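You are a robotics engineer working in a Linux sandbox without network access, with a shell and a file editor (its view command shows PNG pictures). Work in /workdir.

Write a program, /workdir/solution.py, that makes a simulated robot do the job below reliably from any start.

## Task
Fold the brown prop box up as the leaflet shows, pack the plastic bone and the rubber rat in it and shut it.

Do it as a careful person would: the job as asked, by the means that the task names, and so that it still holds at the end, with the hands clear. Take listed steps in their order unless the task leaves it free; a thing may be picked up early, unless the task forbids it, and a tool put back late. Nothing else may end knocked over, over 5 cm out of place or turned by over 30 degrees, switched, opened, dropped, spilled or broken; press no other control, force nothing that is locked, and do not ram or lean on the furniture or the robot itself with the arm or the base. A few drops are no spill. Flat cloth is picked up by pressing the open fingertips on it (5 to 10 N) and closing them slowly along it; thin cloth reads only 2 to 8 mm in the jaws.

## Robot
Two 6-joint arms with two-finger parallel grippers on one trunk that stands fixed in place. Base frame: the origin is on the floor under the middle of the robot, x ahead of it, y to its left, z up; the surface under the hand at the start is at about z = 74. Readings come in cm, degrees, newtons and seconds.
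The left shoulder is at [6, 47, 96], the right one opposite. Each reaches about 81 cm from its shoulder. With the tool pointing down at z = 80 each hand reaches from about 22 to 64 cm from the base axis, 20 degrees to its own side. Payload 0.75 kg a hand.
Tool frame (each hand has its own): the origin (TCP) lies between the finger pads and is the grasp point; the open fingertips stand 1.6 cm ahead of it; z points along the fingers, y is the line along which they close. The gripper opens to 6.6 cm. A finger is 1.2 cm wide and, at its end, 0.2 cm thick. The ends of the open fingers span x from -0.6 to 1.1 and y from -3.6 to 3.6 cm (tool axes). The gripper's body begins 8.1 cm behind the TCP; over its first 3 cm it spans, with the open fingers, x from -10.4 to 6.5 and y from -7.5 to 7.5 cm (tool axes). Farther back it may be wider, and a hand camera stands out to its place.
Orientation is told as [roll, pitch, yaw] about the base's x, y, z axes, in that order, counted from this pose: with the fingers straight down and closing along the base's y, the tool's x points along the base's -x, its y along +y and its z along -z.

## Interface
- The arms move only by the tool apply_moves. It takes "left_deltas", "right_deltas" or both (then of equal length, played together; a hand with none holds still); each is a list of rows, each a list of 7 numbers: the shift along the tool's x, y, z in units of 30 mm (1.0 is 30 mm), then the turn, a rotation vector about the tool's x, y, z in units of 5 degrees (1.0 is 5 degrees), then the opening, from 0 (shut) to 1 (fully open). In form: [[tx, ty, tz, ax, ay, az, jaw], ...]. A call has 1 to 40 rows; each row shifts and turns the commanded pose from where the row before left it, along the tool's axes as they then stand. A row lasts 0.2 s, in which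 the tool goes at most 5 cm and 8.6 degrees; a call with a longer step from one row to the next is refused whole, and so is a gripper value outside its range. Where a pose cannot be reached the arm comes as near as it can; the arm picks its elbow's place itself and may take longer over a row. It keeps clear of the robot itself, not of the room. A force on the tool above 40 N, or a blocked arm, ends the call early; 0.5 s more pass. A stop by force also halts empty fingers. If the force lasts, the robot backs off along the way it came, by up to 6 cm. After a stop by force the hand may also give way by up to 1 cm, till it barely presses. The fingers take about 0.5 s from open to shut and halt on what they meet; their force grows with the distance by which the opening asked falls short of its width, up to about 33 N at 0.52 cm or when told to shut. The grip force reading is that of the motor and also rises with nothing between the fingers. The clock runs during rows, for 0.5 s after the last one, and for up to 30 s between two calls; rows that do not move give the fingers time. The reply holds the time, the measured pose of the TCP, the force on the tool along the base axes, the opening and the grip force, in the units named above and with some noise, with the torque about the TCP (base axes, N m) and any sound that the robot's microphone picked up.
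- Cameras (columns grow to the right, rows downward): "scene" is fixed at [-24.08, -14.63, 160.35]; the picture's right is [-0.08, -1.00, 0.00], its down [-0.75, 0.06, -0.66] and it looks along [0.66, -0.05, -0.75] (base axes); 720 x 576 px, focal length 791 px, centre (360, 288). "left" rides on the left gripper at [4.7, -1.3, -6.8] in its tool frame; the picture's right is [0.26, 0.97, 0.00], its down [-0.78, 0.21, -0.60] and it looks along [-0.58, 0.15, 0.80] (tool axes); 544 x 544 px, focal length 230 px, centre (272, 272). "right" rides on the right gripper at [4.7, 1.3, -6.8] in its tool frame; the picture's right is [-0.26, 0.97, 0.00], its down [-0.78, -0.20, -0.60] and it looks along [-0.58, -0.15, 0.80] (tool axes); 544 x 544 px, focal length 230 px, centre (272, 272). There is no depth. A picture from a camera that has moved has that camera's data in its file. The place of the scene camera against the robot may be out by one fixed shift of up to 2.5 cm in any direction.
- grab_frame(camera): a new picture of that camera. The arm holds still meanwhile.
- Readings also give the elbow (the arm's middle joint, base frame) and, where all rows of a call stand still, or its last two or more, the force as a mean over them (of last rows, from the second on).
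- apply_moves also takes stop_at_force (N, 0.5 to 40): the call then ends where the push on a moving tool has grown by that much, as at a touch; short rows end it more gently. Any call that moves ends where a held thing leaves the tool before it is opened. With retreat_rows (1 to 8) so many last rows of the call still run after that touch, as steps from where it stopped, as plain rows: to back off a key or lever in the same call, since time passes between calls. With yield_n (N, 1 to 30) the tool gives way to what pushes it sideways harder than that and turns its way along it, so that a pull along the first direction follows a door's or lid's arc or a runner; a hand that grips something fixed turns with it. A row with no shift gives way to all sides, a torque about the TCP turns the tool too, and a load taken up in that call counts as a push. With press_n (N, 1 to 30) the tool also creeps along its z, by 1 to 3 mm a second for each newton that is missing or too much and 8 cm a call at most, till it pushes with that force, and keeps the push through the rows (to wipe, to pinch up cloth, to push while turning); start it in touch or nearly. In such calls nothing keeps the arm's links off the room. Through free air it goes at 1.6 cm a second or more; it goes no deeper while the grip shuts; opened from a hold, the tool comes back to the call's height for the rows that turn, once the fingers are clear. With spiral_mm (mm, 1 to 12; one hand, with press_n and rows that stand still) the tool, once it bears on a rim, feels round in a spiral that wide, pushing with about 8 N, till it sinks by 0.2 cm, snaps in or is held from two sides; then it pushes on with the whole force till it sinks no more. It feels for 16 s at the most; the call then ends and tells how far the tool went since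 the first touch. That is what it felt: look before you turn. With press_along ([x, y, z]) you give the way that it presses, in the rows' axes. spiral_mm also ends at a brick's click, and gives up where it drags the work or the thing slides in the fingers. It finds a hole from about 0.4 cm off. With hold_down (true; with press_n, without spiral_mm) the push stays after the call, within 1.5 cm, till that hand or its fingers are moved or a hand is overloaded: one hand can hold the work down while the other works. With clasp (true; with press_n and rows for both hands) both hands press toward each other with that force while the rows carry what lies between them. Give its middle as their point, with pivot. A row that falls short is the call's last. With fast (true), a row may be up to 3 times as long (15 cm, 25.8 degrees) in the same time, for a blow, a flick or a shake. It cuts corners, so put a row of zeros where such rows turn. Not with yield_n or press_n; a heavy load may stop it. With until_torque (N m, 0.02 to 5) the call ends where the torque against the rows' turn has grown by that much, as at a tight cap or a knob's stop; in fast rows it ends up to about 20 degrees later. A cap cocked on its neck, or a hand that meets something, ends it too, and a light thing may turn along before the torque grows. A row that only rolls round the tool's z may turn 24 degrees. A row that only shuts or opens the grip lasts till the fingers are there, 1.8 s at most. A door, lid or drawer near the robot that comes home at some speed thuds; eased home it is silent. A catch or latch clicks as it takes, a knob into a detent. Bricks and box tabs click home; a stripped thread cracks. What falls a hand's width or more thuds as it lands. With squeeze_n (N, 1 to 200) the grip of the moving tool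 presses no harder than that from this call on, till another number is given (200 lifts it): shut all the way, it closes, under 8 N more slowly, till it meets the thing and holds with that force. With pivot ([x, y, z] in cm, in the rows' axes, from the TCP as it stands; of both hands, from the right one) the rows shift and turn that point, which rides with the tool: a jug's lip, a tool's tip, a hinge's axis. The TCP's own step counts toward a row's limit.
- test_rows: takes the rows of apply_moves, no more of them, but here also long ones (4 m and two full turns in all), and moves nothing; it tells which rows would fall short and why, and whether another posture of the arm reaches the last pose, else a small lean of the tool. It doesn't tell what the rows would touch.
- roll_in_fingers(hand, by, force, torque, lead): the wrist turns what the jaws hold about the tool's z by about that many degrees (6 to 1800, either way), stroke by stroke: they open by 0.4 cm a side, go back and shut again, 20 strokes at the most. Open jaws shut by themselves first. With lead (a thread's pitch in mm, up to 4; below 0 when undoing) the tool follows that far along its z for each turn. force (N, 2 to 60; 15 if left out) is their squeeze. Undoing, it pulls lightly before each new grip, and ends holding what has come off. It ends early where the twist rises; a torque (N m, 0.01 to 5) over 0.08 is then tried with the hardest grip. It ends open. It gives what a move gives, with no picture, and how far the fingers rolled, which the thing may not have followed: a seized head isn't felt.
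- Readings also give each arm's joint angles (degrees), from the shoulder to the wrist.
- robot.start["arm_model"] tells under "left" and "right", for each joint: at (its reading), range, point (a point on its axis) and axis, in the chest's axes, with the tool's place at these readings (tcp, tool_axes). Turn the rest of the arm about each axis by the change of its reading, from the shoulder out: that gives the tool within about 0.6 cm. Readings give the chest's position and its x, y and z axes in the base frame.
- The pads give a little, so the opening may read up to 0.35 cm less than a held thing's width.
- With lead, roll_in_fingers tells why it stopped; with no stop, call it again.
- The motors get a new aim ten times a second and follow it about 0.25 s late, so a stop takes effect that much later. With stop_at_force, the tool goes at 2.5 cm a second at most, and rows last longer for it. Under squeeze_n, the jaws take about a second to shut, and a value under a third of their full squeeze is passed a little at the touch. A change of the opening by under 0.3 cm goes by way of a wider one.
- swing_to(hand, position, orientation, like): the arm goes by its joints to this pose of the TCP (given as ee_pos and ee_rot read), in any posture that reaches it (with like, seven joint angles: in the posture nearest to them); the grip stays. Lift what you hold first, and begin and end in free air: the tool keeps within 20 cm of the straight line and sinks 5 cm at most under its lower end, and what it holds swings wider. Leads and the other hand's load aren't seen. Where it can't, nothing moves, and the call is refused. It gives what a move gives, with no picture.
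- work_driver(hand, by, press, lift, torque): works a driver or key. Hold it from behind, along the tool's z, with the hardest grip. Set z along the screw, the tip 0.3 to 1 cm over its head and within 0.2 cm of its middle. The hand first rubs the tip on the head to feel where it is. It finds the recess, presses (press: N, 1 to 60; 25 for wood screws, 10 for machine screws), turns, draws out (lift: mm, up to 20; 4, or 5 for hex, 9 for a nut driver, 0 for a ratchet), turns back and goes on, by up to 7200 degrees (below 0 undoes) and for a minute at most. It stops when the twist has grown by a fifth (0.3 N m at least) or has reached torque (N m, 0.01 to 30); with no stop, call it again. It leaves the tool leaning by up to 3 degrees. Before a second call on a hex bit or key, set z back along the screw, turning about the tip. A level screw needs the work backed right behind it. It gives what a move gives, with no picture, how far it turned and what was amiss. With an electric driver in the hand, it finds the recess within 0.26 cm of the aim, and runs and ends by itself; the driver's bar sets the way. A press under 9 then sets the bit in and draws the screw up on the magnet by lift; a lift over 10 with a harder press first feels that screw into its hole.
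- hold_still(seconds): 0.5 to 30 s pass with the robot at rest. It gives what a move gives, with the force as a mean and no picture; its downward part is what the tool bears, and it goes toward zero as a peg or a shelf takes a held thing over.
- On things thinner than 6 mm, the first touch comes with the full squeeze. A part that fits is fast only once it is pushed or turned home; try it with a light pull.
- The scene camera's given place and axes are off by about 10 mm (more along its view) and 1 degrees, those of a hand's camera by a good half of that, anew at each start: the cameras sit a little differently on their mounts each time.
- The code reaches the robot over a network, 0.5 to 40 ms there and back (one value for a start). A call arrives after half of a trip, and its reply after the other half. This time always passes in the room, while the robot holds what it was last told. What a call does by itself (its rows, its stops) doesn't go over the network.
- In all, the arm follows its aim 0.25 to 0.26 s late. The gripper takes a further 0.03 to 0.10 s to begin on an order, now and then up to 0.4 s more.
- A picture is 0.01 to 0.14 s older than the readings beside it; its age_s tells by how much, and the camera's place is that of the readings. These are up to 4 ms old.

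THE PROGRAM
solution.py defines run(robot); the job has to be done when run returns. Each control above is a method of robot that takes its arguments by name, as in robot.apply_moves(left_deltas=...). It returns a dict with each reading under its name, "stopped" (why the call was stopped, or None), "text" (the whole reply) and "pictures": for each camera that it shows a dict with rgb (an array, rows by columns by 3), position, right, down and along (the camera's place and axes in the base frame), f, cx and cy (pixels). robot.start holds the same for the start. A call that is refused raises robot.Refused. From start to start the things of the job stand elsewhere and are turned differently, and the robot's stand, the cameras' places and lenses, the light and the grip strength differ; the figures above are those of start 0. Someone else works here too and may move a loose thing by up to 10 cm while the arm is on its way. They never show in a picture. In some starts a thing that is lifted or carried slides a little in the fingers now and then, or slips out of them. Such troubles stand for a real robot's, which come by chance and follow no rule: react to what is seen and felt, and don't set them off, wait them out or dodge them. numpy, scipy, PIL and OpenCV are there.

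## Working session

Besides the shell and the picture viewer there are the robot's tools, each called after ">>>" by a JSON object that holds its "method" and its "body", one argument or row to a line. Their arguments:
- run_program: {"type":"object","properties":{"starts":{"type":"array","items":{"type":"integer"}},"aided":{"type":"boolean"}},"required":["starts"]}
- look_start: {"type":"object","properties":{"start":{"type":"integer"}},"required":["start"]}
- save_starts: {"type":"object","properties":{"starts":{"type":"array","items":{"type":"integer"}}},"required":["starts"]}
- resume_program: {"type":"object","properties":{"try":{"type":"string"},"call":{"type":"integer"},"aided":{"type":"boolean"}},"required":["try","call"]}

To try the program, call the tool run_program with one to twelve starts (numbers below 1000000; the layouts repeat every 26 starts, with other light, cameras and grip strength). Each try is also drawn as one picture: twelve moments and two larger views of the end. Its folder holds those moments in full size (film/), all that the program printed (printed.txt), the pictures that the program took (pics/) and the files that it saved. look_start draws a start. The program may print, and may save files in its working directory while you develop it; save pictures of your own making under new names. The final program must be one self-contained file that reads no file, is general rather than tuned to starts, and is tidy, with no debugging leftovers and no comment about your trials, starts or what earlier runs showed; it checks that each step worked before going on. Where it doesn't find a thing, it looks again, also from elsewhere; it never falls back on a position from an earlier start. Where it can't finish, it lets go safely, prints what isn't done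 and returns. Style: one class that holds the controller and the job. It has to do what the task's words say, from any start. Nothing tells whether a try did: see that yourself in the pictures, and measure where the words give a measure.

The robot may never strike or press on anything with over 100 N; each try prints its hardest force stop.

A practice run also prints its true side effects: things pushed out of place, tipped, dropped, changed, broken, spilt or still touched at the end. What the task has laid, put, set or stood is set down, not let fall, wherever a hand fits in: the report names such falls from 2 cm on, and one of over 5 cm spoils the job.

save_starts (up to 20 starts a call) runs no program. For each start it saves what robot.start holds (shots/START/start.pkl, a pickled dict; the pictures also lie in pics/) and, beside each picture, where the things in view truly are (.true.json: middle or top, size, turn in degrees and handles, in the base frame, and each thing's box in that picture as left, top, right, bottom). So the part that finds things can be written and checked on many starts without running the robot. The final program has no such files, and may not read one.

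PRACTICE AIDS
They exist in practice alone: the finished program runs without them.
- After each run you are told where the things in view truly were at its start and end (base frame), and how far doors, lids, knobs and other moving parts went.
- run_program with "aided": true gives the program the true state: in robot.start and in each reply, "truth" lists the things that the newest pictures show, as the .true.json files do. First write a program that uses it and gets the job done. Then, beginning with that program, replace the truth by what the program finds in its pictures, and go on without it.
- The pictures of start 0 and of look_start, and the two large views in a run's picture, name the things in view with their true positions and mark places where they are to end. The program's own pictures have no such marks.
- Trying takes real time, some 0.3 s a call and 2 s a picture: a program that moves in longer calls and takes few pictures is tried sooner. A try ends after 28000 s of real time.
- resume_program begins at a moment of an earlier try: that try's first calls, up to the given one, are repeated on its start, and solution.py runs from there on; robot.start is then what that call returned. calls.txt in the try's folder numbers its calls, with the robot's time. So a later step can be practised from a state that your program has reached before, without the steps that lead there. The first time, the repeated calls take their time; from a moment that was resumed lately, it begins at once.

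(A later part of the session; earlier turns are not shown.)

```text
truly, at the end (base frame, cm): brown prop box middle [28.6, -9.9, 74.1], turned 180.0 degrees; plastic bone middle [30.7, -39.6, 75.5], turned 13.0 degrees; brown prop box inside top [28.6, -10.0, 74.3], turned 180.0 degrees; rubber rat middle [43.5, 10.7, 75.3], turned -29.0 degrees; brown prop box lid flap middle [28.6, -41.7, 74.2], turned to 0.1 degrees (shut 90.0, open 0.0); brown prop box lid middle [28.6, -31.6, 74.1], turned to -0.0 degrees (shut 90.0, open 0.0); brown prop box left lid wing middle [38.2, -31.9, 74.2], turned to 0.2 degrees (shut 90.0, open 0.0); brown prop box right lid wing middle [19.0, -31.9, 74.2], turned to 0.2 degrees (shut 90.0, open 0.0); brown prop box inner wall middle [28.6, 6.8, 74.2], turned to -0.1 degrees (shut 90.0, open 0.0); brown prop box right front ear middle [20.0, 1.4, 76.6], turned to -3.1 degrees (shut 90.0, open 0.0); brown prop box wall top middle [28.6, 4.0, 74.2], turned to -0.1 degrees (shut 90.0, open 0.0); brown prop box right back ear middle [19.9, -20.9, 76.6], turned to -3.4 degrees (shut 90.0, open 0.0); brown prop box back wall middle [28.6, -21.0, 74.1], turned to 0.0 degrees (shut 90.0, open 0.0); brown prop box left back ear middle [38.8, -21.0, 75.5], turned to 0.4 degrees (shut 90.0, open 0.0); brown prop box front wall middle [28.6, 1.3, 74.2], turned to 0.5 degrees (shut 90.0, open 0.0); leaflet middle [61.4, -42.5, 87.3], turned -144.0 degrees
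truly, parts that move: brown prop box right front ear turns from 90 (shut) to 0 (open) degrees: -0 at the start, -15.9 to 0.2 on the way, -3.1 at the end; brown prop box left back ear turns from 90 (shut) to 0 (open) degrees: 0 at the start, 0 to 0.5 on the way, 0.4 at the end; brown prop box inner wall turns from 90 (shut) to 0 (open) degrees: 0 at the start, -0.1 to 0 on the way, -0.1 at the end; brown prop box wall top turns from 90 (shut) to 0 (open) degrees: -0 at the start, -0.1 to -0 on the way, -0.1 at the end; brown prop box left side turns from 90 (shut) to 0 (open) degrees: 0 at the start, 0 to 66.3 on the way, 33.3 at the end; brown prop box right side turns from 90 (shut) to 0 (open) degrees: 0 at the start, 0 to 143.5 on the way, 82.6 at the end; brown prop box front wall turns from 90 (shut) to 0 (open) degrees: -0 at the start, -0 to 0.9 on the way, 0.5 at the end; brown prop box back wall turns from 90 (shut) to 0 (open) degrees: -0 at the start, -0.4 to 0.3 on the way, 0 at the end
Not done: raising the left side; turning the left front ear in; turning the right front ear in; turning the left back ear in; turning the right back ear in; creasing the top of the front wall; locking the front wall; raising the left lid wing; raising the right lid wing; creasing the lid flap; raising the back wall; packing the rubber rat; packing the plastic bone; shutting the lid

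start 20: the program ran to its end; ended at 1873 s after 768 calls; force stops 17, the hardest at 54 N; side effects: none; picture: runs/070_start20/film.png
truly, at the start (base frame, cm): brown prop box middle [31.7, -6.1, 74.1], turned -163.0 degrees; plastic bone middle [56.8, 11.1, 75.2], turned 16.0 degrees; brown prop box inside top [31.7, -6.3, 74.3], turned -163.0 degrees; rubber rat middle [52.3, 21.8, 75.3], turned 20.0 degrees; brown prop box left front ear middle [38.5, 7.7, 74.1], turned to -0.0 degrees (shut 90.0, open 0.0); brown prop box right side middle [21.6, -9.3, 74.1], turned to 0.0 degrees (shut 90.0, open 0.0); brown prop box inner wall middle [26.8, 9.8, 74.1], turned to 0.0 degrees (shut 90.0, open 0.0); brown prop box wall top middle [27.6, 7.1, 74.1], turned to -0.0 degrees (shut 90.0, open 0.0); brown prop box front wall middle [28.4, 4.5, 74.1], turned to -0.0 degrees (shut 90.0, open 0.0); brown prop box back wall middle [35.0, -16.8, 74.1], turned to -0.0 degrees (shut 90.0, open 0.0); brown prop box right front ear middle [18.2, 1.5, 74.1], turned to -0.0 degrees (shut 90.0, open 0.0); brown prop box left side middle [41.8, -3.0, 74.1], turned to 0.0 degrees (shut 90.0, open 0.0); brown prop box right back ear middle [24.8, -19.9, 74.1], turned to 0.0 degrees (shut 90.0, open 0.0); brown prop box left back ear middle [45.1, -13.6, 74.1], turned to 0.0 degrees (shut 90.0, open 0.0); brown prop box lid middle [38.1, -26.9, 74.1], turned to 0.0 degrees (shut 90.0, open 0.0); brown prop box right lid wing middle [29.0, -30.0, 74.1], turned to 0.0 degrees (shut 90.0, open 0.0)
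truly, at the end (base frame, cm): brown prop box middle [35.5, -3.5, 74.1], turned -168.0 degrees; plastic bone middle [30.6, -3.0, 75.5], turned -93.0 degrees; brown prop box inside top [35.6, -3.7, 74.3], turned -168.0 degrees; rubber rat middle [39.1, -1.2, 75.6], turned -28.0 degrees; brown prop box lid flap middle [38.0, -14.8, 92.5], turned to 83.8 degrees (shut 90.0, open 0.0); brown prop box wall top middle [33.7, 4.6, 79.0], turned to 92.5 degrees (shut 90.0, open 0.0); brown prop box right lid wing middle [30.9, -16.3, 84.5], turned to 103.6 degrees (shut 90.0, open 0.0); brown prop box right front ear middle [28.6, 3.5, 76.6], turned to 89.6 degrees (shut 90.0, open 0.0); brown prop box front wall middle [33.7, 5.0, 76.6], turned to 89.4 degrees (shut 90.0, open 0.0); brown prop box lid middle [38.4, -16.6, 84.1], turned to 67.2 degrees (shut 90.0, open 0.0); brown prop box inner wall middle [33.8, 4.3, 76.6], turned to 86.7 degrees (shut 90.0, open 0.0); brown prop box left lid wing middle [45.1, -13.2, 84.5], turned to 103.5 degrees (shut 90.0, open 0.0); brown prop box right side middle [27.6, -5.3, 76.6], turned to 89.4 degrees (shut 90.0, open 0.0); brown prop box right back ear middle [32.0, -12.9, 76.6], turned to 88.5 degrees (shut 90.0, open 0.0); brown prop box back wall middle [37.9, -14.2, 75.1], turned to 21.7 degrees (shut 90.0, open 0.0); brown prop box left side middle [43.5, -1.8, 76.6], turned to 89.4 degrees (shut 90.0, open 0.0)
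truly, parts that move: brown prop box left front ear turns from 90 (shut) to 0 (open) degrees: -0 at the start, -6.7 to 135.9 on the way, 90.4 at the end; brown prop box right side turns from 90 (shut) to 0 (open) degrees: 0 at the start, 0 to 143.4 on the way, 89.4 at the end; brown prop box inner wall turns from 90 (shut) to 0 (open) degrees: 0 at the start, -0.1 to 108.9 on the way, 86.7 at the end; brown prop box wall top turns from 90 (shut) to 0 (open) degrees: -0 at the start, -0.2 to 97.6 on the way, 92.5 at the end; brown prop box front wall turns from 90 (shut) to 0 (open) degrees: -0 at the start, -0.3 to 91.2 on the way, 89.4 at the end; brown prop box back wall turns from 90 (shut) to 0 (open) degrees: -0 at the start, -0.5 to 79.1 on the way, 21.7 at the end; brown prop box right front ear turns from 90 (shut) to 0 (open) degrees: -0 at the start, -15.4 to 143 on the way, 89.6 at the end; brown prop box left side turns from 90 (shut) to 0 (open) degrees: 0 at the start, 0 to 139.3 on the way, 89.4 at the end

start 24: the program ran to its end; ended at 2100 s after 938 calls; force stops 21, the hardest at 40 N; side effects: prop box is still touched; prop box front is still touched; prop box inner is still touched; picture: runs/070_start24/film.png
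truly, at the start (base frame, cm): brown prop box middle [33.5, -13.2, 74.1], turned 142.0 degrees; plastic bone middle [38.3, 9.8, 75.2], turned 43.0 degrees; brown prop box inside top [33.4, -13.3, 74.3], turned 142.0 degrees; rubber rat middle [54.1, -20.9, 75.3], turned 28.0 degrees; leaflet middle [54.6, -46.2, 87.3], turned -134.0 degrees; brown prop box left back ear middle [35.1, -28.4, 74.1], turned to 0.0 degrees (shut 90.0, open 0.0); brown prop box left side middle [41.9, -19.7, 74.1], turned to 0.0 degrees (shut 90.0, open 0.0); brown prop box left lid wing middle [27.6, -36.5, 74.1], turned to 0.0 degrees (shut 90.0, open 0.0); brown prop box back wall middle [26.7, -22.0, 74.1], turned to -0.0 degrees (shut 90.0, open 0.0); brown prop box right front ear middle [32.0, 2.2, 74.1], turned to -0.0 degrees (shut 90.0, open 0.0); brown prop box lid middle [20.2, -30.4, 74.1], turned to 0.0 degrees (shut 90.0, open 0.0); brown prop box right side middle [25.1, -6.7, 74.1], turned to 0.0 degrees (shut 90.0, open 0.0); brown prop box front wall middle [40.4, -4.4, 74.1], turned to -0.0 degrees (shut 90.0, open 0.0); brown prop box left front ear middle [48.8, -10.8, 74.1], turned to -0.0 degrees (shut 90.0, open 0.0); brown prop box wall top middle [42.1, -2.2, 74.1], turned to -0.0 degrees (shut 90.0, open 0.0); brown prop box inner wall middle [43.7, 0.0, 74.1], turned to 0.0 degrees (shut 90.0, open 0.0)
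truly, at the end (base frame, cm): brown prop box middle [34.8, -2.4, 74.2], turned 180.0 degrees; plastic bone middle [44.9, 11.4, 75.2], turned -52.0 degrees; brown prop box inside top [34.8, -2.6, 74.4], turned 180.0 degrees; rubber rat middle [59.3, -19.9, 75.3], turned -114.0 degrees; brown prop box front wall middle [34.9, 6.3, 76.8], turned to 88.7 degrees (shut 90.0, open 0.0); brown prop box inner wall middle [34.9, 4.8, 77.7], turned to 122.5 degrees (shut 90.0, open 0.0); brown prop box wall top middle [34.9, 6.1, 79.5], turned to 29.3 degrees (shut 90.0, open 0.0); brown prop box right front ear middle [29.6, 5.9, 76.8], turned to 89.5 degrees (shut 90.0, open 0.0); brown prop box right back ear middle [29.3, -11.0, 76.6], turned to 85.3 degrees (shut 90.0, open 0.0); brown prop box left back ear middle [40.2, -11.1, 76.6], turned to 83.7 degrees (shut 90.0, open 0.0); brown prop box back wall middle [34.7, -13.5, 74.3], turned to 3.6 degrees (shut 90.0, open 0.0); brown prop box right side middle [26.6, -2.4, 76.7], turned to 89.1 degrees (shut 90.0, open 0.0); brown prop box left side middle [43.0, -2.5, 76.7], turned to 89.1 degrees (shut 90.0, open 0.0); brown prop box lid middle [34.7, -24.1, 74.6], turned to -1.8 degrees (shut 90.0, open 0.0); brown prop box right lid wing middle [25.1, -24.4, 74.6], turned to 0.2 degrees (shut 90.0, open 0.0); brown prop box left lid wing middle [44.3, -24.5, 74.6], turned to 0.4 degrees (shut 90.0, open 0.0)
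truly, parts that move: brown prop box left back ear turns from 90 (shut) to 0 (open) degrees: 0 at the start, -6.9 to 144.4 on the way, 83.7 at the end; brown prop box left side turns from 90 (shut) to 0 (open) degrees: 0 at the start, 0 to 139.1 on the way, 89.1 at the end; brown prop box left lid wing turns from 90 (shut) to 0 (open) degrees: 0 at the start, 0 to 0.5 on the way, 0.4 at the end; brown prop box back wall turns from 90 (shut) to 0 (open) degrees: -0 at the start, -0.5 to 22.2 on the way, 3.6 at the end; brown prop box right front ear turns from 90 (shut) to 0 (open) degrees: -0 at the start, -11.3 to 146.5 on the way, 89.5 at the end; brown prop box lid turns from 90 (shut) to 0 (open) degrees: 0 at the start, -1.8 to 8.7 on the way, -1.8 at the end; brown prop box right side turns from 90 (shut) to 0 (open) degrees: 0 at the start, 0 to 141.6 on the way, 89.1 at the end; brown prop box front wall turns from 90 (shut) to 0 (open) degrees: -0 at the start, -0.9 to 90.5 on the way, 88.7 at the end

start 9: the program ran to its end; ended at 1998 s after 923 calls; force stops 66, the hardest at 45 N; side effects: none; picture: runs/070_start9/film.png
truly, at the start (base frame, cm): brown prop box middle [44.4, -9.3, 74.1], turned -150.0 degrees; plastic bone middle [42.6, 21.9, 75.2], turned -133.0 degrees; brown prop box inside top [44.5, -9.5, 74.3], turned -150.0 degrees; rubber rat middle [55.4, 20.6, 75.3], turned -78.0 degrees; brown prop box inner wall middle [36.2, 5.2, 74.1], turned to 0.0 degrees (shut 90.0, open 0.0); brown prop box wall top middle [37.5, 2.8, 74.1], turned to -0.0 degrees (shut 90.0, open 0.0); brown prop box left front ear middle [48.1, 5.7, 74.1], turned to -0.0 degrees (shut 90.0, open 0.0); brown prop box front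 wall middle [38.9, 0.3, 74.1], turned to -0.0 degrees (shut 90.0, open 0.0); brown prop box right front ear middle [29.6, -4.8, 74.1], turned to -0.0 degrees (shut 90.0, open 0.0); brown prop box right side middle [35.2, -14.6, 74.1], turned to 0.0 degrees (shut 90.0, open 0.0); brown prop box left side middle [53.7, -4.1, 74.1], turned to 0.0 degrees (shut 90.0, open 0.0); brown prop box right back ear middle [40.7, -24.2, 74.1], turned to 0.0 degrees (shut 90.0, open 0.0); brown prop box back wall middle [49.9, -19.0, 74.1], turned to -0.0 degrees (shut 90.0, open 0.0)
truly, at the end (base frame, cm): brown prop box middle [35.6, -8.4, 74.1], turned -172.0 degrees; plastic bone middle [42.6, 21.9, 75.2], turned -133.0 degrees; brown prop box inside top [35.7, -8.6, 74.3], turned -172.0 degrees; rubber rat middle [55.4, 20.6, 75.3], turned -78.0 degrees; brown prop box lid flap middle [40.0, -39.9, 75.8], turned to 0.5 degrees (shut 90.0, open 0.0); brown prop box right lid wing middle [29.1, -31.5, 75.2], turned to 0.2 degrees (shut 90.0, open 0.0); brown prop box lid middle [38.6, -29.9, 75.1], turned to -1.1 degrees (shut 90.0, open 0.0); brown prop box inner wall middle [34.3, 1.6, 80.1], turned to 78.4 degrees (shut 90.0, open 0.0); brown prop box wall top middle [34.0, 3.3, 78.3], turned to 10.9 degrees (shut 90.0, open 0.0); brown prop box right front ear middle [29.1, -0.8, 76.8], turned to 86.9 degrees (shut 90.0, open 0.0); brown prop box front wall middle [34.2, 1.7, 76.1], turned to 51.6 degrees (shut 90.0, open 0.0); brown prop box left lid wing middle [48.1, -28.9, 75.2], turned to 0.1 degrees (shut 90.0, open 0.0); brown prop box right back ear middle [31.2, -17.7, 76.8], turned to 84.4 degrees (shut 90.0, open 0.0); brown prop box back wall middle [37.1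, -19.4, 74.4], turned to 5.0 degrees (shut 90.0, open 0.0); brown prop box left front ear middle [40.0, 0.9, 77.0], turned to 82.7 degrees (shut 90.0, open 0.0); brown prop box left back ear middle [42.5, -16.3, 76.9], turned to 81.7 degrees (shut 90.0, open 0.0)
truly, parts that move: brown prop box inner wall turns from 90 (shut) to 0 (open) degrees: 0 at the start, -0.1 to 131.3 on the way, 78.4 at the end; brown prop box wall top turns from 90 (shut) to 0 (open) degrees: -0 at the start, -0.7 to 60.9 on the way, 10.9 at the end; brown prop box left front ear turns from 90 (shut) to 0 (open) degrees: -0 at the start, -4.8 to 140.2 on the way, 82.7 at the end; brown prop box front wall turns from 90 (shut) to 0 (open) degrees: -0 at the start, -0.3 to 91 on the way, 51.6 at the end; brown prop box right front ear turns from 90 (shut) to 0 (open) degrees: -0 at the start, -14.9 to 147.1 on the way, 86.9 at the end; brown prop box right side turns from 90 (shut) to 0 (open) degrees: 0 at the start, 0 to 143.3 on the way, 85 at the end; brown prop box left side turns from 90 (shut) to 0 (open) degrees: 0 at the start, 0 to 138.4 on the way, 82.3 at the end; brown prop box right back ear turns from 90 (shut) to 0 (open) degrees: 0 at the start, -15.6 to 146.5 on the way, 84.4 at the end
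Not done: locking the front wall; raising the left lid wing; raising the right lid wing; creasing the lid flap; raising the back wall; packing the rubber rat; packing the plastic bone; shutting the lid

start 17: the program ran to its end; ended at 1749 s after 746 calls; force stops 3, the hardest at 40 N; side effects: none; picture: runs/070_start17/film.png
truly, at the start (base frame, cm): brown prop box middle [32.9, -10.3, 74.1], turned 163.0 degrees; plastic bone middle [26.0, 15.3, 75.2], turned -86.0 degrees; brown prop box inside top [32.8, -10.4, 74.3], turned 163.0 degrees; rubber rat middle [51.1, 8.6, 75.3], turned 38.0 degrees; brown prop box inner wall middle [37.7, 5.7, 74.1], turned to 0.0 degrees (shut 90.0, open 0.0); brown prop box left back ear middle [39.7, -24.0, 74.1], turned to 0.0 degrees (shut 90.0, open 0.0); brown prop box left side middle [43.0, -13.4, 74.1], turned to 0.0 degrees (shut 90.0, open 0.0); brown prop box back wall middle [29.6, -20.9, 74.1], turned to -0.0 degrees (shut 90.0, open 0.0); brown prop box wall top middle [36.9, 3.0, 74.1], turned to -0.0 degrees (shut 90.0, open 0.0); brown prop box front wall middle [36.1, 0.4, 74.1], turned to -0.0 degrees (shut 90.0, open 0.0); brown prop box right front ear middle [26.0, 3.6, 74.1], turned to -0.0 degrees (shut 90.0, open 0.0); brown prop box left lid wing middle [35.6, -34.2, 74.1], turned to 0.0 degrees (shut 90.0, open 0.0); brown prop box lid middle [26.5, -31.0, 74.1], turned to 0.0 degrees (shut 90.0, open 0.0); brown prop box left front ear middle [46.3, -2.6, 74.1], turned to -0.0 degrees (shut 90.0, open 0.0); brown prop box right side middle [22.7, -7.2, 74.1], turned to 0.0 degrees (shut 90.0, open 0.0); brown prop box lid flap middle [23.5, -40.7, 74.1], turned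 to 0.0 degrees (shut 90.0, open 0.0)
truly, at the end (base frame, cm): brown prop box middle [35.8, -7.9, 74.1], turned -174.0 degrees; plastic bone middle [39.6, -7.7, 75.5], turned -96.0 degrees; brown prop box inside top [35.8, -8.0, 74.3], turned -174.0 degrees; rubber rat middle [34.0, -9.3, 75.6], turned -83.0 degrees; brown prop box wall top middle [34.9, 0.4, 79.0], turned to 92.3 degrees (shut 90.0, open 0.0); brown prop box front wall middle [34.8, 0.8, 76.6], turned to 89.4 degrees (shut 90.0, open 0.0); brown prop box inner wall middle [34.9, 0.1, 76.6], turned to 86.9 degrees (shut 90.0, open 0.0); brown prop box right back ear middle [31.4, -16.8, 76.6], turned to 89.5 degrees (shut 90.0, open 0.0); brown prop box lid flap middle [35.0, -0.4, 76.4], turned to 85.9 degrees (shut 90.0, open 0.0); brown prop box back wall middle [36.8, -16.5, 76.6], turned to 88.3 degrees (shut 90.0, open 0.0); brown prop box left back ear middle [42.1, -15.6, 76.6], turned to 89.5 degrees (shut 90.0, open 0.0); brown prop box right side middle [27.7, -8.8, 76.6], turned to 89.6 degrees (shut 90.0, open 0.0); brown prop box right lid wing middle [28.4, -9.1, 76.8], turned to 97.5 degrees (shut 90.0, open 0.0); brown prop box lid middle [35.9, -8.5, 78.7], turned to 94.0 degrees (shut 90.0, open 0.0)
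truly, parts that move: brown prop box inner wall turns from 90 (shut) to 0 (open) degrees: 0 at the start, 0 to 109.4 on the way, 86.9 at the end; brown prop box left back ear turns from 90 (shut) to 0 (open) degrees: 0 at the start, -4.7 to 144 on the way, 89.5 at the end; brown prop box left side turns from 90 (shut) to 0 (open) degrees: 0 at the start, 0 to 137.2 on the way, 90 at the end; brown prop box back wall turns from 90 (shut) to 0 (open) degrees: -0 at the start, -0.4 to 90.5 on the way, 88.3 at the end; brown prop box wall top turns from 90 (shut) to 0 (open) degrees: -0 at the start, -0.1 to 92.3 on the way, 92.3 at the end; brown prop box front wall turns from 90 (shut) to 0 (open) degrees: -0 at the start, -0.8 to 90.6 on the way, 89.4 at the end; brown prop box right front ear turns from 90 (shut) to 0 (open) degrees: -0 at the start, -11.5 to 145.8 on the way, 89.6 at the end; brown prop box left lid wing turns from 90 (shut) to 0 (open) degrees: 0 at the start, 0 to 161 on the way, 90 at the end
```

```bash
cd /workdir; for k in 7 12 16 17; do echo "=== $k"; python3 lg.py 070_start$k; done
```

```text
=== 7
#0 0: [#15 BAD r 0:0.00]
#17 1:
#32 2rs: |x 5~3/6 |S 22/22 |S 32/30 |drag (52,-19,-9)>(46,-20,-6) |S 70/71 |O 87/83
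#91 3ls: |drag (49,-20,-9)>(38,-24,0) |! r:F46(8.5,0.3,2.0) |x 2/3 |S 18/20 |S 33/34 |drag (35,-25,2)>(38,-24,0) |S 71/71 |O 83/82
#158 4lfe: 35/35 80/82
#176 5rfe: 38/38 |! r:left (-5.8,4.6,0.6) 86/86
#195 6lbe: |drag (36,-27,-1)>(40,-22,6) 35/40 82/84
#222 7rbe: 35/37 82/85
#240 8wt: |S |S iw=5~3/14 iw=6~3/14 wt=51/38,iw=7/22
#307 9fw: |carry plastic bone 2.5 left (46,14,300) (0.0,0.0,-1.0) |sight plastic bone True (43.5,9.8,60.0) (0.0,-0.3,1.0) |carry plastic bone 2.5 left (46,14,300) (0.0,0.0,-1.0) |sight plastic bone True (46.0,13.7,120.0) (0.3,-0.7,0.0) |drag (41,-22,7)>(38,-8,12) 21/21 90/90 |! heard: click, click (-0.3,7.8,5.4)
#387 10llw: |x 3/1 |x 4/3 |drag (37,-8,15)>(40,-10,6) |x 12/12 |S 28~3/29 |S 70/68 |O 94/92
#454 11rlw: |drag (36,-10,2)>(40,-10,6) |x 13/18 |! r:F40(-9.0,-23.2,0.2) |! r:F40(-9.0,-23.2,0.1) |! r:F40(-9.0,-23.2,0.1) |S 37/35 |S 72/71 |O 98/100
#501 12lf: |S 14/20 15/20 |S 58/61
#521 13bw: |drag (46,-7,5)>(38,-10,0) bw=29/28,l=-1/-0
#563 14: |carry rubber rat 1.5 left (41,-11,281) (0.6,-0.1,-0.8) |carry rubber rat 1.5 left (41,-11,281) (0.6,-0.1,-0.8) |sight rubber rat True (57.3,9.2,138.0) (-0.4,0.5,2.0) |carry rubber rat 1.5 left (41,-11,281) (0.5,-0.2,-0.8) |! l:left (19.8,18.4,6.8) |sight rubber rat True (57.3,9.2,132.0) (-0.2,1.0,-3.0) |carry rubber rat 1.3 left (35,-11,261) (0.4,-0.2,-0.9) |carry rubber rat 1.3 left (35,-11,261) (0.4,-0.2,-0.9) |sight rubber rat True (57.3,8.9,132.0) (-0.2,0.7,-3.0) |carry rubber rat 1.5 left (41,-11,281) (0.5,-0.3,-0.8) |! l:left (19.8,18.3,5.1) |sight rubber rat True (57.6,8.9,132.0) (-0.1,0.7,1.0) |carry rubber rat 1.3 left (41,-11,281) (0.5,-0.3,-0.8) |carry rubber rat 1.3 left (41,-11,281) (0.5,-0.3,-0.8) |sight rubber rat True (57.6,8.9,132.0) (-0.1,0.7,1.0) |carry rubber rat 1.3 left (41,-11,281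) (0.5,-0.3,-0.8) |! l:left (20.4,18.5,5.5) |sight rubber rat True (57.9,9.5,132.0) (-0.3,1.0,-2.0) |carry rubber rat 1.5 left (41,-11,281) (0.6,-0.1,-0.8) |carry rubber rat 1.5 left (41,-11,281) (0.6,-0.1,-0.8) |sight rubber rat True (57.9,8.9,138.0) (-0.3,0.4,4.0) |carry rubber rat 1.5 left (41,-11,281) (0.5,-0.2,-0.8) |! l:left (20.6,18.2,5.3) |sight rubber rat True (58.5,9.2,138.0) (-0.2,0.9,-2.0) |carry rubber rat 1.5 left (41,-11,281) (0.5,-0.2,-0.8) |carry rubber rat 1.5 left (41,-11,281) (0.5,-0.2,-0.8) |sight rubber rat True (58.5,8.9,138.0) (-0.2,0.6,-2.0) |carry rubber rat 1.5 left (41,-11,281) (0.5,-0.2,-0.8) |sight rubber rat False
#621 15: |carry plastic bone -0.0 left (35,-11,281) (0.2,-0.3,-0.9) |carry plastic bone 2.5 left (36,14,300) (0.0,0.0,-1.0) |sight plastic bone True (45.7,14.0,120.0) (0.0,-0.4,0.0) |carry plastic bone 2.5 left (36,14,300) (0.0,0.0,-1.0) |sight plastic bone True (36.0,14.0,120.0) (0.2,-0.4,0.0) |carry plastic bone 0.8 left (35,-11,101) (0.2,-0.3,-0.9) |carry plastic bone 0.8 left (35,-11,101) (0.2,-0.3,-0.9) |sight plastic bone False |sight plastic bone True (36.0,14.0,120.0) (0.2,-0.4,0.0) |carry plastic bone 0.8 left (35,-11,101) (0.2,-0.3,-0.9) |sight plastic bone False
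#648 16bw: bw=86/88,l=89/94 #690 END t=1590 real=1984 True ['rubber rat', 'plastic bone']
=== 12
#0 0:
#17 1:
#31 2rs: |carry rubber rat 2.2 left (28,18,270) (0.0,0.4,-0.9) |carry rubber rat 2.2 left (28,18,90) (0.0,0.4,-0.9) |sight rubber rat True (53.7,26.0,18.0) (0.1,-0.6,8.0) |carry rubber rat 2.3 left (28,18,90) (0.0,0.4,-0.9) |sight rubber rat True (28.3,17.7,90.0) (0.9,0.1,8.0) |drag (46,5,-36)>(44,-16,-30) |x 8~3/7 |S 26/26 |S 39/38 |drag (47,-12,-27)>(44,-22,-24) |! r:F40(-6.9,0.0,1.2) |S 71/69 |O |! r:F40(-5.4,0.1,1.5) 84/85
#127 3ls: |! r:left (8.6,-0.1,1.5) |x 10~3/9 |S 23~3/22 |S 34/34 |S 71/72 |O [#174 BAD r 32:0.97] 82/83
#178 4lfe: |drag (41,-17,-27)>(42,-24,6) 35/33 94/82
#203 5rfe: 39/38 86/85
#221 6lbe: 36/38 |! r:left (5.8,-4.5,0.4) 79/83
#240 7rbe: 35/38 83/87
#258 8wt: |S |S wt=7~3/1 iw=5~3/10 wt=52~3/44,iw=5/14
#311 9fw: |drag (44,-27,0)>(38,-8,6) 21/21 |! l:F40(0.1,8.3,0.9) |! heard: click, click (-0.1,8.4,0.3)
#376 10llw: |x 9/10 |S 22~7/22 23/22 |S 34/31 |S 72/70 |O |! r:left (4.8,-23.2,1.3) 80/77 |O 99/98
#432 11rlw: |drag (33,-8,-6)>(40,-10,6) |x 13/20 15/20 |S 35/35 |S 72/70 |O 101/99
#477 12lf: |x 13/20 15/20 |S 30~3/36 |S 65/69
#505 13bw: |drag (45,-5,4)>(38,-10,0) bw=30/27,l=-0/4
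#547 14: |carry rubber rat 1.6 left (36,-12,80) (0.0,-0.6,-0.8) |carry rubber rat 1.6 left (36,-12,80) (0.0,-0.6,-0.8) |sight rubber rat False |sight rubber rat True (28.3,18.3,84.0) (0.9,0.7,2.0) |carry rubber rat 1.6 left (36,-12,80) (-0.1,-0.6,-0.8) |sight rubber rat False
#563 15: |carry plastic bone 0.5 left (41,-11,270) (0.5,0.0,-0.8) |carry plastic bone 0.5 left (41,-11,270) (0.5,0.0,-0.8) |sight plastic bone True (33.9,26.0,162.0) (0.1,-0.1,-1.0) |carry plastic bone 1.2 left (41,-11,460) (-0.6,0.2,-0.8) |sight plastic bone False
#576 16bw: bw=87/89,l=88/94 #618 END t=1468 real=1769 True ['rubber rat', 'plastic bone']
=== 16
#0 0:
#17 1:
#32 2rs: |drag (38,-1,4)>(42,-16,6) |x 7~3/9 |S 25/27 |! r:F40(-8.8,0.0,1.2) |! r:F40(-8.8,0.0,1.3) |S 26/20 |drag (46,-12,4)>(42,-16,6) |S 34/34 |S 69/69 |O 84/85
#110 3ls: |drag (46,-15,7)>(38,-24,12) |x 6/6 |S 20/20 |! r:F45(8.4,0.3,1.9) |S 33/33 |S 71/70 |drag (33,-26,11)>(38,-24,12) |O 81/81
#177 4lfe: 37/36 81/82
#193 5rfe: 35/38 |drag (38,-27,18)>(42,-24,18) 83/82
#220 6lbe: 32/37 83/84
#238 7rbe: 34/36 80/85
#256 8wt: |S |! r:F44(-0.1,14.4,1.5) |S iw=6~3/15 |drag (44,-24,19)>(38,-8,12) wt=6/0,iw=7~3/15 wt=5/0,iw=7~3/15 iw=7~3/15 wt=51/38,iw=7/22
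#338 9fw: 22/22 |! l:F40(-0.1,8.2,0.6) |! heard: click, click (-0.1,8.3,0.7)
#391 10llw: |x 6/7 |S 22~4/24 |S 22~3/17 |S 21~3/17 |S |S |drag (32,-9,-2)>(40,-10,6) |S 33~4/34 |S 72/69 |O 96/96
#484 11rlw: |drag (37,-10,2)>(40,-10,6) |x 15/18 |! r:F40(-9.2,-23.2,0.0) |! r:F40(-9.1,-23.1,0.0) |S 34/33 |S 71/70 |O 99/99
#531 12lf: |S 15/21 16/21 |S 34/37 |S 84/87
#559 13bw: |drag (45,-4,6)>(36,-8,6) bw=29/28,l=-0/2
#601 14: |carry rubber rat 0.7 left (39,-9,-74) (0.5,0.1,-0.9) |carry rubber rat 0.7 left (39,-9,-74) (0.5,0.1,-0.9) |sight rubber rat True (68.1,24.5,12.0) (0.5,-0.8,5.0) |carry rubber rat -0.1 left (40,-9,-74) (0.5,0.1,-0.9) |sight rubber rat True (40.2,-9.2,102.0) (-0.5,-0.8,4.0)
#615 15: |carry plastic bone 1.9 left (34,-9,-84) (0.1,0.3,-0.9) |carry plastic bone 1.9 left (34,-9,-84) (0.1,0.3,-0.9) |sight plastic bone True (54.9,22.7,72.0) (0.0,-0.1,-2.0) |carry plastic bone 1.9 left (34,-9,-84) (0.1,0.3,-0.9) |sight plastic bone True (34.4,-10.3,96.0) (0.2,-1.0,0.0)
#628 16bw: bw=94/87,l=84/92 #670 END t=1591 real=1902 True ['rubber rat', 'plastic bone']
=== 17
#0 0:
#17 1:
#31 2rs: |carry rubber rat 2.1 left (54,12,180) (0.5,0.4,-0.8) |carry rubber rat 1.9 left (48,14,30) (0.3,0.2,-0.9) |sight rubber rat True (51.9,8.0,36.0) (0.8,-0.6,-2.0) |carry rubber rat 2.3 left (42,14,180) (0.5,0.4,-0.8) |sight rubber rat True (42.3,14.3,18.0) (1.1,-0.5,-2.0) |drag (33,-10,-17)>(42,-12,-18) |x 1~3/0 |S 21/21 |S 31~3/30 |S 64/64 |O 83/84
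#115 3ls: |drag (48,-14,-21)>(36,-24,0) |x 4/4 |S 20/21 |S 29/30 |S 71/71 |O 80/80 |drag (30,-25,2)>(36,-24,0) |O 82/82
#189 4lfe: 36/35 81/81
#207 5rfe: 38/37 |! r:left (-5.9,4.5,0.4) |! r:left (-5.9,4.5,0.4) 86/86
#227 6lbe: |drag (35,-28,2)>(36,-24,0) 23/24 29/32 84/85
#263 7rbe: 34/36 82/86
#281 8wt: |drag (35,-15,-9)>(34,-24,0) |S |! r:F40(0.3,14.6,1.5) |S |S iw=6~3/12 |drag (34,-28,2)>(36,-24,0) iw=7~3/12 wt=49~3/42,iw=7/16
#376 9fw: |carry plastic bone 2.0 left (52,8,180) (-0.4,0.4,-0.8) |sight plastic bone True (26.1,15.2,96.0) (0.1,-0.1,2.0) |carry plastic bone 2.0 left (52,6,150) (-0.2,0.3,-0.9) |sight plastic bone True (51.4,6.0,150.0) (0.0,-0.3,2.0) |drag (36,-24,0)>(32,-12,6) 22/20 |! l:F40(-0.3,8.1,0.2) |! l:F40(-0.1,8.2,0.7) |! heard: click, click (0.0,8.2,0.7)
#460 10llw: |x 7/4 |S 18~5/18 20/18 |drag (30,-13,4)>(36,-8,6) |S 32~6/36 |S 68/67 |O 87/86 |O 93/90
#525 11rlw: |drag (32,-8,-7)>(38,-8,6) |x 10/16 |S 32/30 |S 71/70 |O 97/98
#572 12lf: |x 8~3/13 |carry plastic bone 1.3 left (28,12,240) (0.4,-0.3,-0.8) |sight plastic bone True (52.0,5.7,150.0) (0.6,-0.6,2.0) |carry plastic bone 0.4 left (28,14,240) (0.2,0.0,-1.0) |sight plastic bone True (27.7,13.7,54.0) (0.3,-0.2,-2.0) |S 26/30 |x 27/32 27/32 |x 29/34 |S 65/67
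#634 13bw: |drag (41,-3,10)>(36,-8,6) bw=30/28,l=-2/-0
#676 14: |carry rubber rat 1.5 left (33,-10,-94) (0.3,0.1,-0.9) |carry rubber rat 1.5 left (33,-10,-94) (0.3,0.1,-0.9) |sight rubber rat True (41.7,14.0,18.0) (0.5,-0.8,-2.0) |carry rubber rat 1.8 left (34,-10,-84) (0.3,0.1,-0.9) |sight rubber rat True (33.7,-10.1,96.0) (-0.4,-0.6,-1.0)
#691 15: |carry plastic bone 1.4 left (39,-9,266) (-0.1,-0.4,-0.9) |carry plastic bone 1.4 left (39,-9,266) (-0.1,-0.4,-0.9) |sight plastic bone True (27.4,13.1,54.0) (0.0,-0.8,-2.0) |carry plastic bone 1.4 left (39,-9,266) (-0.1,-0.4,-0.9) |sight plastic bone True (39.8,-9.1,84.0) (0.1,-1.3,0.0)
#704 16bw: bw=88/88,l=89/94 #746 END t=1749 real=2216 True ['rubber rat', 'plastic bone']
```

```bash
cd /workdir && for k in 1 20 0; do echo "=== $k"; python3 lg.py 070_start$k; done
```

```text
=== 1
#0 0:
#17 1:
#32 2rs: |drag (37,-3,-1)>(40,-10,0) |! r:F40(-9.9,-0.1,0.5) |x 1~3/1 |S 19/20 |S 37/35 |S 67/67 |drag (44,-8,2)>(38,-24,12) |O 85/86
#101 3ls: |x 10/10 |S 23/23 |S 28/28 |! r:F46(7.7,0.2,1.7) |S 38/37 |drag (33,-26,15)>(36,-24,6) |S 73/73 |O 84/83
#168 4lfe: 31/34 80/81
#184 5rfe: 39/38 86/86
#202 6lbe: |drag (35,-27,8)>(36,-24,12) 34/38 82/85
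#229 7rbe: 37/38 |! r:left (-5.7,-4.3,0.6) 80/86
#248 8wt: |S |S iw=5~3/14 |drag (37,-23,14)>(36,-8,6) wt=5~3/-0,iw=5~3/14 iw=5~3/14 iw=4~3/14 iw=5~3/14 |! l:F40(-2.8,19.1,1.1) |! l:F40(-2.6,18.6,1.0) wt=54/45,iw=5/17
#333 9fw: 20/20 |! l:left (-0.2,7.1,1.5) |! heard: click, click (0.0,8.2,1.1)
#385 10llw: |x 5~3/8 |S 21~3/26 |S 19~3/16 |S 31/30 |S 71/69 |O |! r:left (4.6,-23.2,1.0) 79/78 |O 99/99
#449 11rlw: |drag (32,-9,-6)>(38,-10,6) |! r:F40(-9.3,-23.1,0.0) |! r:F40(-8.2,-23.0,2.0) |! r:F40(-7.4,-23.2,1.5) |x 13/21 15/21 |S 37/35 |S 69/68 |O 99/100
#497 12lf: |! r:left (-0.1,-29.6,1.6) |x 14/21 15/21 |S 28~3/32 |S 63/66
#526 13bw: |drag (42,-4,5)>(36,-8,6) bw=30/29,l=-2/-0
#568 14: |carry rubber rat -0.3 left (39,-9,86) (0.4,-0.2,-0.9) |carry rubber rat 0.7 left (30,24,300) (0.4,-0.1,-0.9) |sight rubber rat True (65.7,15.5,90.0) (0.1,0.8,4.0) |carry rubber rat -0.5 left (30,24,300) (0.4,-0.2,-0.9) |sight rubber rat True (30.0,24.0,132.0) (-0.3,0.8,0.0) |carry rubber rat 2.3 left (34,-10,446) (-0.3,0.4,-0.9) |carry rubber rat 2.3 left (34,-10,446) (-0.3,0.4,-0.9) |sight rubber rat True (30.6,24.0,132.0) (0.3,0.8,0.0) |carry rubber rat 2.3 left (34,-10,446) (-0.3,0.4,-0.9) |sight rubber rat True (33.7,-10.1,84.0) (-1.0,-0.6,-2.0)
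#594 15: |carry plastic bone 1.3 left (40,-9,-94) (0.4,0.4,-0.8) |carry plastic bone 1.3 left (40,-9,-94) (0.4,0.4,-0.8) |sight plastic bone True (53.1,24.2,30.0) (-0.3,-0.3,-1.0) |carry plastic bone 1.3 left (40,-9,-94) (0.4,0.4,-0.8) |sight plastic bone True (39.9,-10.2,84.0) (-0.3,-0.8,-2.0)
#607 16bw: bw=31/26 |! r:F40(3.2,3.1,11.4) |! r:F40(3.2,3.3,10.7) |! l:left (-4.9,13.6,8.9) [#654 BAD r 58:0.47] [#656 BAD r 3:0.02] [#658 BAD r 9:0.05] bw=77/36,l=83/46 [#662 BAD r 29:0.21] |drag (27,-8,8)>(36,-8,6) #662 FAIL  1938, in shut
    right, left = self.arrange('lid', lambda right, _: right.lid_outlooks())
                  ~~~~~~~~~~~~^^^^^^^^^^^^^^^^^^^^^^^^^^^^^^^^^^^^^^^^^^^^^^
  File "solution.py", line 1584, in arrange
    self.drag(route[name])
    ~~~~~~~~~^^^^^^^^^^^^^
  File "solution.py", line 2232, in drag
    def drag(s,goal): s.say(' drag',V(s.state[66:69],0),'->',V(goal,0)); super().drag(goal)
                                                                         ~~~~~~~~~~~~^^^^^^
  File "solution.py", line 1612, in drag
    role = Role('right', [(way, [way, way.raised(7)], -2 * (1 + way.R[2, 2])) for way in ways or blank_presses()
                          if clearance(way, obstacles) > .6])
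  File "solution.py", line 910, in __init__
    self.means, groups, self.merits = zip(*options)
    ^^^^^^^^^^^^^^^^^^^^^^^^^^^^^^^
ValueError: not enough values to unpack (expected 3, got 0)
 #662 END t=1552 real=2021 False ['rubber rat', 'plastic bone']
=== 20
#0 0:
#17 1:
#32 2rs: |drag (30,-6,18)>(38,-24,18) |! r:F40(-8.6,-0.1,1.8) |x |! right OUT: row 6 (row 6: the arm would meet the robot's body; short by 1.2 cm and 2.0 degrees) (-13.8,3.9,6. 3~3/3 |S 19~3/22 |! r:F40(-8.9,-0.1,1.5) |x 17/18 |S 34/32 |S 69/68 |O 84/85
#102 3ls: |drag (42,-18,19)>(36,-24,0) |S 17/18 |S 32/32 |! r:F45(7.1,0.0,1.3) |S 68/68 |O 83/82
#151 4lfe: |drag (31,-25,3)>(42,-24,6) 34/33 78/80
#174 5rfe: 39/38 85/84
#192 6lbe: |drag (42,-27,8)>(42,-24,6) 36/38 77/80
#219 7rbe: 36/37 |! r:left (-5.7,-4.2,0.5) 63/67 82/88
#245 8wt: |! r:F44(-0.2,15.0,1.6) |S |! r:F44(0.0,14.8,1.5) |S iw=6~3/15 |drag (41,-22,26)>(36,-10,12) wt=6/0,iw=6~3/15 wt=6~3/0,iw=7~3/15 iw=7~3/15 wt=6/0,iw=7~3/15 iw=7~3/15 iw=6~3/15 iw=7~3/15 |! l:F42(-2.0,19.1,1.1) |! l:F43(-2.1,19.0,1.0) |! l:F42(-2.0,18.7,1.0) wt=51/40,iw=8/21
#333 9fw: 20/20 |! l:left (-0.1,7.1,2.3) |! l:left (-0.4,7.2,1.4) |! l:F40(-0.3,7.4,0.3) |! heard: click, click (0.0,8.2,0.8)
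#390 10llw: |x 7/6 |S 18~5/22 20/22 |S 20~3/16 |S 21~3/15 |S 20~3/16 |drag (31,-11,8)>(38,-10,6) |S 33~4/34 |! r:F45(5.9,-23.3,1.0) |! r:F44(6.0,-23.3,0.9) |S 70/69 |O 98/97
#478 11rlw: |drag (35,-10,2)>(40,-10,6) |! r:left (-7.4,-23.1,1.5) |x 16/22 |! r:F42(-9.0,-23.2,0.0) |S 40/38 |S 75/74 |O 97/99
#525 12lf: |S 16/22 17/22 |S 35/38 |S 83/86
#553 13bw: |drag (43,-4,7)>(36,-8,6) bw=30/22,l=6/16
#595 14: |carry rubber rat 1.6 left (39,-9,-75) (0.4,0.4,-0.8) |carry rubber rat 1.6 left (39,-9,-75) (0.4,0.4,-0.8) |sight rubber rat True (52.8,20.9,24.0) (0.5,-0.9,4.0) |carry rubber rat 1.6 left (39,-9,-75) (0.4,0.3,-0.8) |sight rubber rat True (38.9,-9.6,108.0) (-0.6,-0.5,6.0)
#609 15: |carry plastic bone 1.3 left (33,-10,-74) (0.3,0.1,-0.9) |carry plastic bone 1.3 left (33,-10,-74) (0.3,0.1,-0.9) |sight plastic bone True (57.0,11.0,18.0) (0.2,-0.1,2.0) |carry plastic bone 1.4 left (33,-10,-74) (0.5,-0.1,-0.8) |sight plastic bone True (32.8,-10.8,108.0) (-0.3,-0.7,2.0)
#622 16bw: |! r:F40(3.9,2.1,14.2) |! r:F40(4.2,2.3,13.6) |! r:F40(4.2,2.6,13.3) |! left OUT: row 6 (row 6: the arm would meet the other arm; short by 0.8 cm and 1.0 degrees) (-4.8,8.7,4.5) |! l:left (-5.4,10.5,5.8) |! r:F54(3.5,5.0,10.3) |! r:F47(3.6,4.6,8.5) [#673 BAD r 79:0.41] [#675 BAD r 34:0.21] [#677 BAD r 54:0.23] [#679 BAD r 23:0.11] [#681 BAD r 107:0.50] [#683 BAD r 45:0.28] [#685 BAD r 82:0.43] [#686 BAD s 143:0.50] #686 SETBACK shutting the lid the box cannot be made out [#689 BAD r 25:0.15] bw=33~5/30,l=97~4/99
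#691 16bw: |drag (31,-1,32)>(36,-8,6) [#693 BAD r 114:0.61] [#695 BAD r 13:0.24] [#697 BAD r 46:0.29] [#699 BAD r 29:0.18] [#701 BAD r 78:0.51] [#703 BAD r 51:0.36] [#705 BAD r 77:0.43] [#706 BAD s 40:0.21] #706 SETBACK shutting the lid the box cannot be made out [#709 BAD r 15:0.27] [#711 BAD r 51:0.29] bw=2~3/6,l=67~3/62
#713 16bw: |drag (29,-3,34)>(36,-8,6) l=67~3/62 bw=1~3/7,l=67~3/62 l=66/62 l=67/61 bw=96/22,l=82/67 #768 END t=1872 real=2393 True ['rubber rat', 'plastic bone']
=== 0
#0 0: [#15 BAD r 0:0.00]
#17 1:
#32 2rs: |carry rubber rat 2.4 right (26,-8,390) (0.1,0.4,-0.9) |sight rubber rat True (51.3,-2.5,126.0) (0.2,0.9,1.0) |carry rubber rat 2.4 right (26,-8,390) (0.1,0.4,-0.9) |sight rubber rat True (26.0,-8.9,30.0) (-0.7,0.2,0.0) |drag (37,-23,-44)>(46,-18,-42) |x 10/9 |S 25/25 |drag (48,-21,-43)>(46,-18,-42) |S 35/36 |drag (48,-20,-43)>(46,-18,-42) 36/36 |S 69/68 |O 84/85
#121 3ls: |carry rubber rat 2.0 left (44,10,330) (0.0,-0.3,-0.9) |carry rubber rat 2.0 left (44,10,330) (0.0,-0.3,-0.9) |sight rubber rat True (26.3,-8.6,36.0) (-0.4,0.5,6.0) |carry rubber rat 2.8 left (44,10,330) (0.1,-0.4,-0.9) |sight rubber rat True (43.7,10.0,150.0) (0.0,-0.7,6.0) |carry rubber rat 2.0 left (44,10,150) (0.2,0.0,-1.0) |sight rubber rat True (44.3,9.7,144.0) (0.6,-1.0,0.0) |carry rubber rat 3.2 left (44,10,330) (0.3,0.0,-0.9) |sight rubber rat True (42.8,10.3,150.0) (0.0,-0.5,0.0) |carry rubber rat 2.0 left (44,10,150) (0.2,0.0,-1.0) |sight rubber rat True (43.4,10.0,150.0) (0.6,-0.8,0.0) |carry rubber rat 2.0 left (44,10,150) (0.2,0.0,-1.0) |sight rubber rat True (43.7,10.0,150.0) (0.4,-0.7,1.0) |carry rubber rat 2.0 left (44,10,150) (0.2,0.0,-1.0) |sight rubber rat True (43.7,10.0,150.0) (0.4,-0.7,1.0) |carry rubber rat 2.0 left (44,10,150) (0.2,0.0,-1.0) |sight rubber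 rat True (44.3,9.7,150.0) (0.8,-1.0,-1.0) |carry plastic bone 2.1 right (28,-44,-30) (0.0,0.0,-1.0) |sight plastic bone True (30.3,2.0,0.0) (0.4,0.3,-1.0) |carry plastic bone 2.1 right (28,-44,-30) (0.0,0.0,-1.0) |sight plastic bone True (28.3,-44.0,150.0) (0.3,0.1,0.0) |carry plastic bone 2.1 right (28,-44,330) (0.0,0.0,-1.0) |sight plastic bone True (28.3,-44.0,150.0) (0.3,0.1,0.0) |carry plastic bone 2.1 right (28,-44,330) (0.0,0.0,-1.0) |sight plastic bone True (28.3,-43.7,150.0) (0.4,0.3,0.0) |x 11~3/11 |carry plastic bone 2.2 right (28,-42,330) (0.0,0.0,-1.0) |sight plastic bone True (26.8,-42.2,150.0) (0.5,0.2,2.0) |carry plastic bone 2.1 right (28,-42,150) (-0.2,0.0,-1.0) |sight plastic bone True (27.7,-41.4,150.0) (-0.2,0.6,1.0) |carry plastic bone 2.2 right (28,-42,330) (0.0,0.0,-1.0) |sight plastic bone True (28.3,-42.0,150.0) (0.4,0.0,1.0) |carry plastic bone 2.2 right (28,-42,330) (0.0,0.0,-1.0) |sight plastic bone True (28.3,-42.0,150.0) (0.5,0.0,1.0) |carry plastic bone 2.2 right (28,-42,330) (0.0,0.0,-1.0) |sight plastic bone True (28.3,-42.0,150.0) (0.5,0.0,1.0) |carry plastic bone 2.2 right (28,-42,330) (0.0,0.0,-1.0) |sight plastic bone True (27.7,-41.7,150.0) (0.2,0.2,0.0) |drag (47,-19,-44)>(32,-10,0) |! r:F46(8.8,-0.1,2.3) |S 24/24 |S 34/33 |drag (29,-10,0)>(32,-10,0) |! right OUT: row 7 (row 7: the arm would meet the robot's body; short by 0.3 cm and 0.0 degrees) (-8.4,-2.0,9. |! right OUT: row 1 (row 1: the arm would meet the robot's body; short by 0.8 cm and 0.0 degrees) (-8.4,-2.0,8. |! right OUT: row 1 (row 1: the arm would meet the robot's body; short by 2.4 cm and 0.0 degrees) (-8.4,-2.0,8. |! right OUT: row 1 (row 1: the arm would meet the robot's body; short by 3.9 cm and 0.0 degrees) (-8.4,-2.0,8. |! right OUT: row 1 (row 1: the arm would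 meet the robot's body; short by 4.8 cm and 0.0 degrees) (-8.4,-2.0,8. #291 SETBACK raising the left side the right hand met something on its way
#295 3ls: |drag (29,-10,0)>(32,-10,0) |! right OUT: row 1 (row 1: the arm would meet the robot's body; short by 2.1 cm and 1.0 degrees) (-8.3,2.2,8.8 |! right OUT: row 1 (row 1: the arm would meet the robot's body; short by 3.4 cm and 1.0 degrees) (-8.4,2.4,8.5 |! right OUT: row 1 (row 1: the arm would meet the robot's body; short by 4.7 cm and 1.0 degrees) (-8.4,2.4,8.5 #301 SETBACK raising the left side the right hand met something on its way
#305 3ls: |drag (29,-10,0)>(32,-10,0) |! right OUT: row 6 (row 6: the arm would meet the robot's body; short by 0.3 cm and 0.0 degrees) (-8.4,2.1,9.0 |! right OUT: row 1 (row 1: the arm would meet the robot's body; short by 1.1 cm and 0.0 degrees) (-8.4,2.2,8.5 |! right OUT: row 1 (row 1: the arm would meet the robot's body; short by 2.6 cm and 1.0 degrees) (-8.4,2.2,8.5 |! right OUT: row 1 (row 1: the arm would meet the robot's body; short by 4.0 cm and 1.0 degrees) (-8.4,2.2,8.5 |! right OUT: row 1 (row 1: the arm would meet the robot's body; short by 4.8 cm and 1.0 degrees) (-8.4,2.2,8.5 #312 SETBACK raising the left side the right hand met something on its way #314 END t=698 real=810 False []
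```

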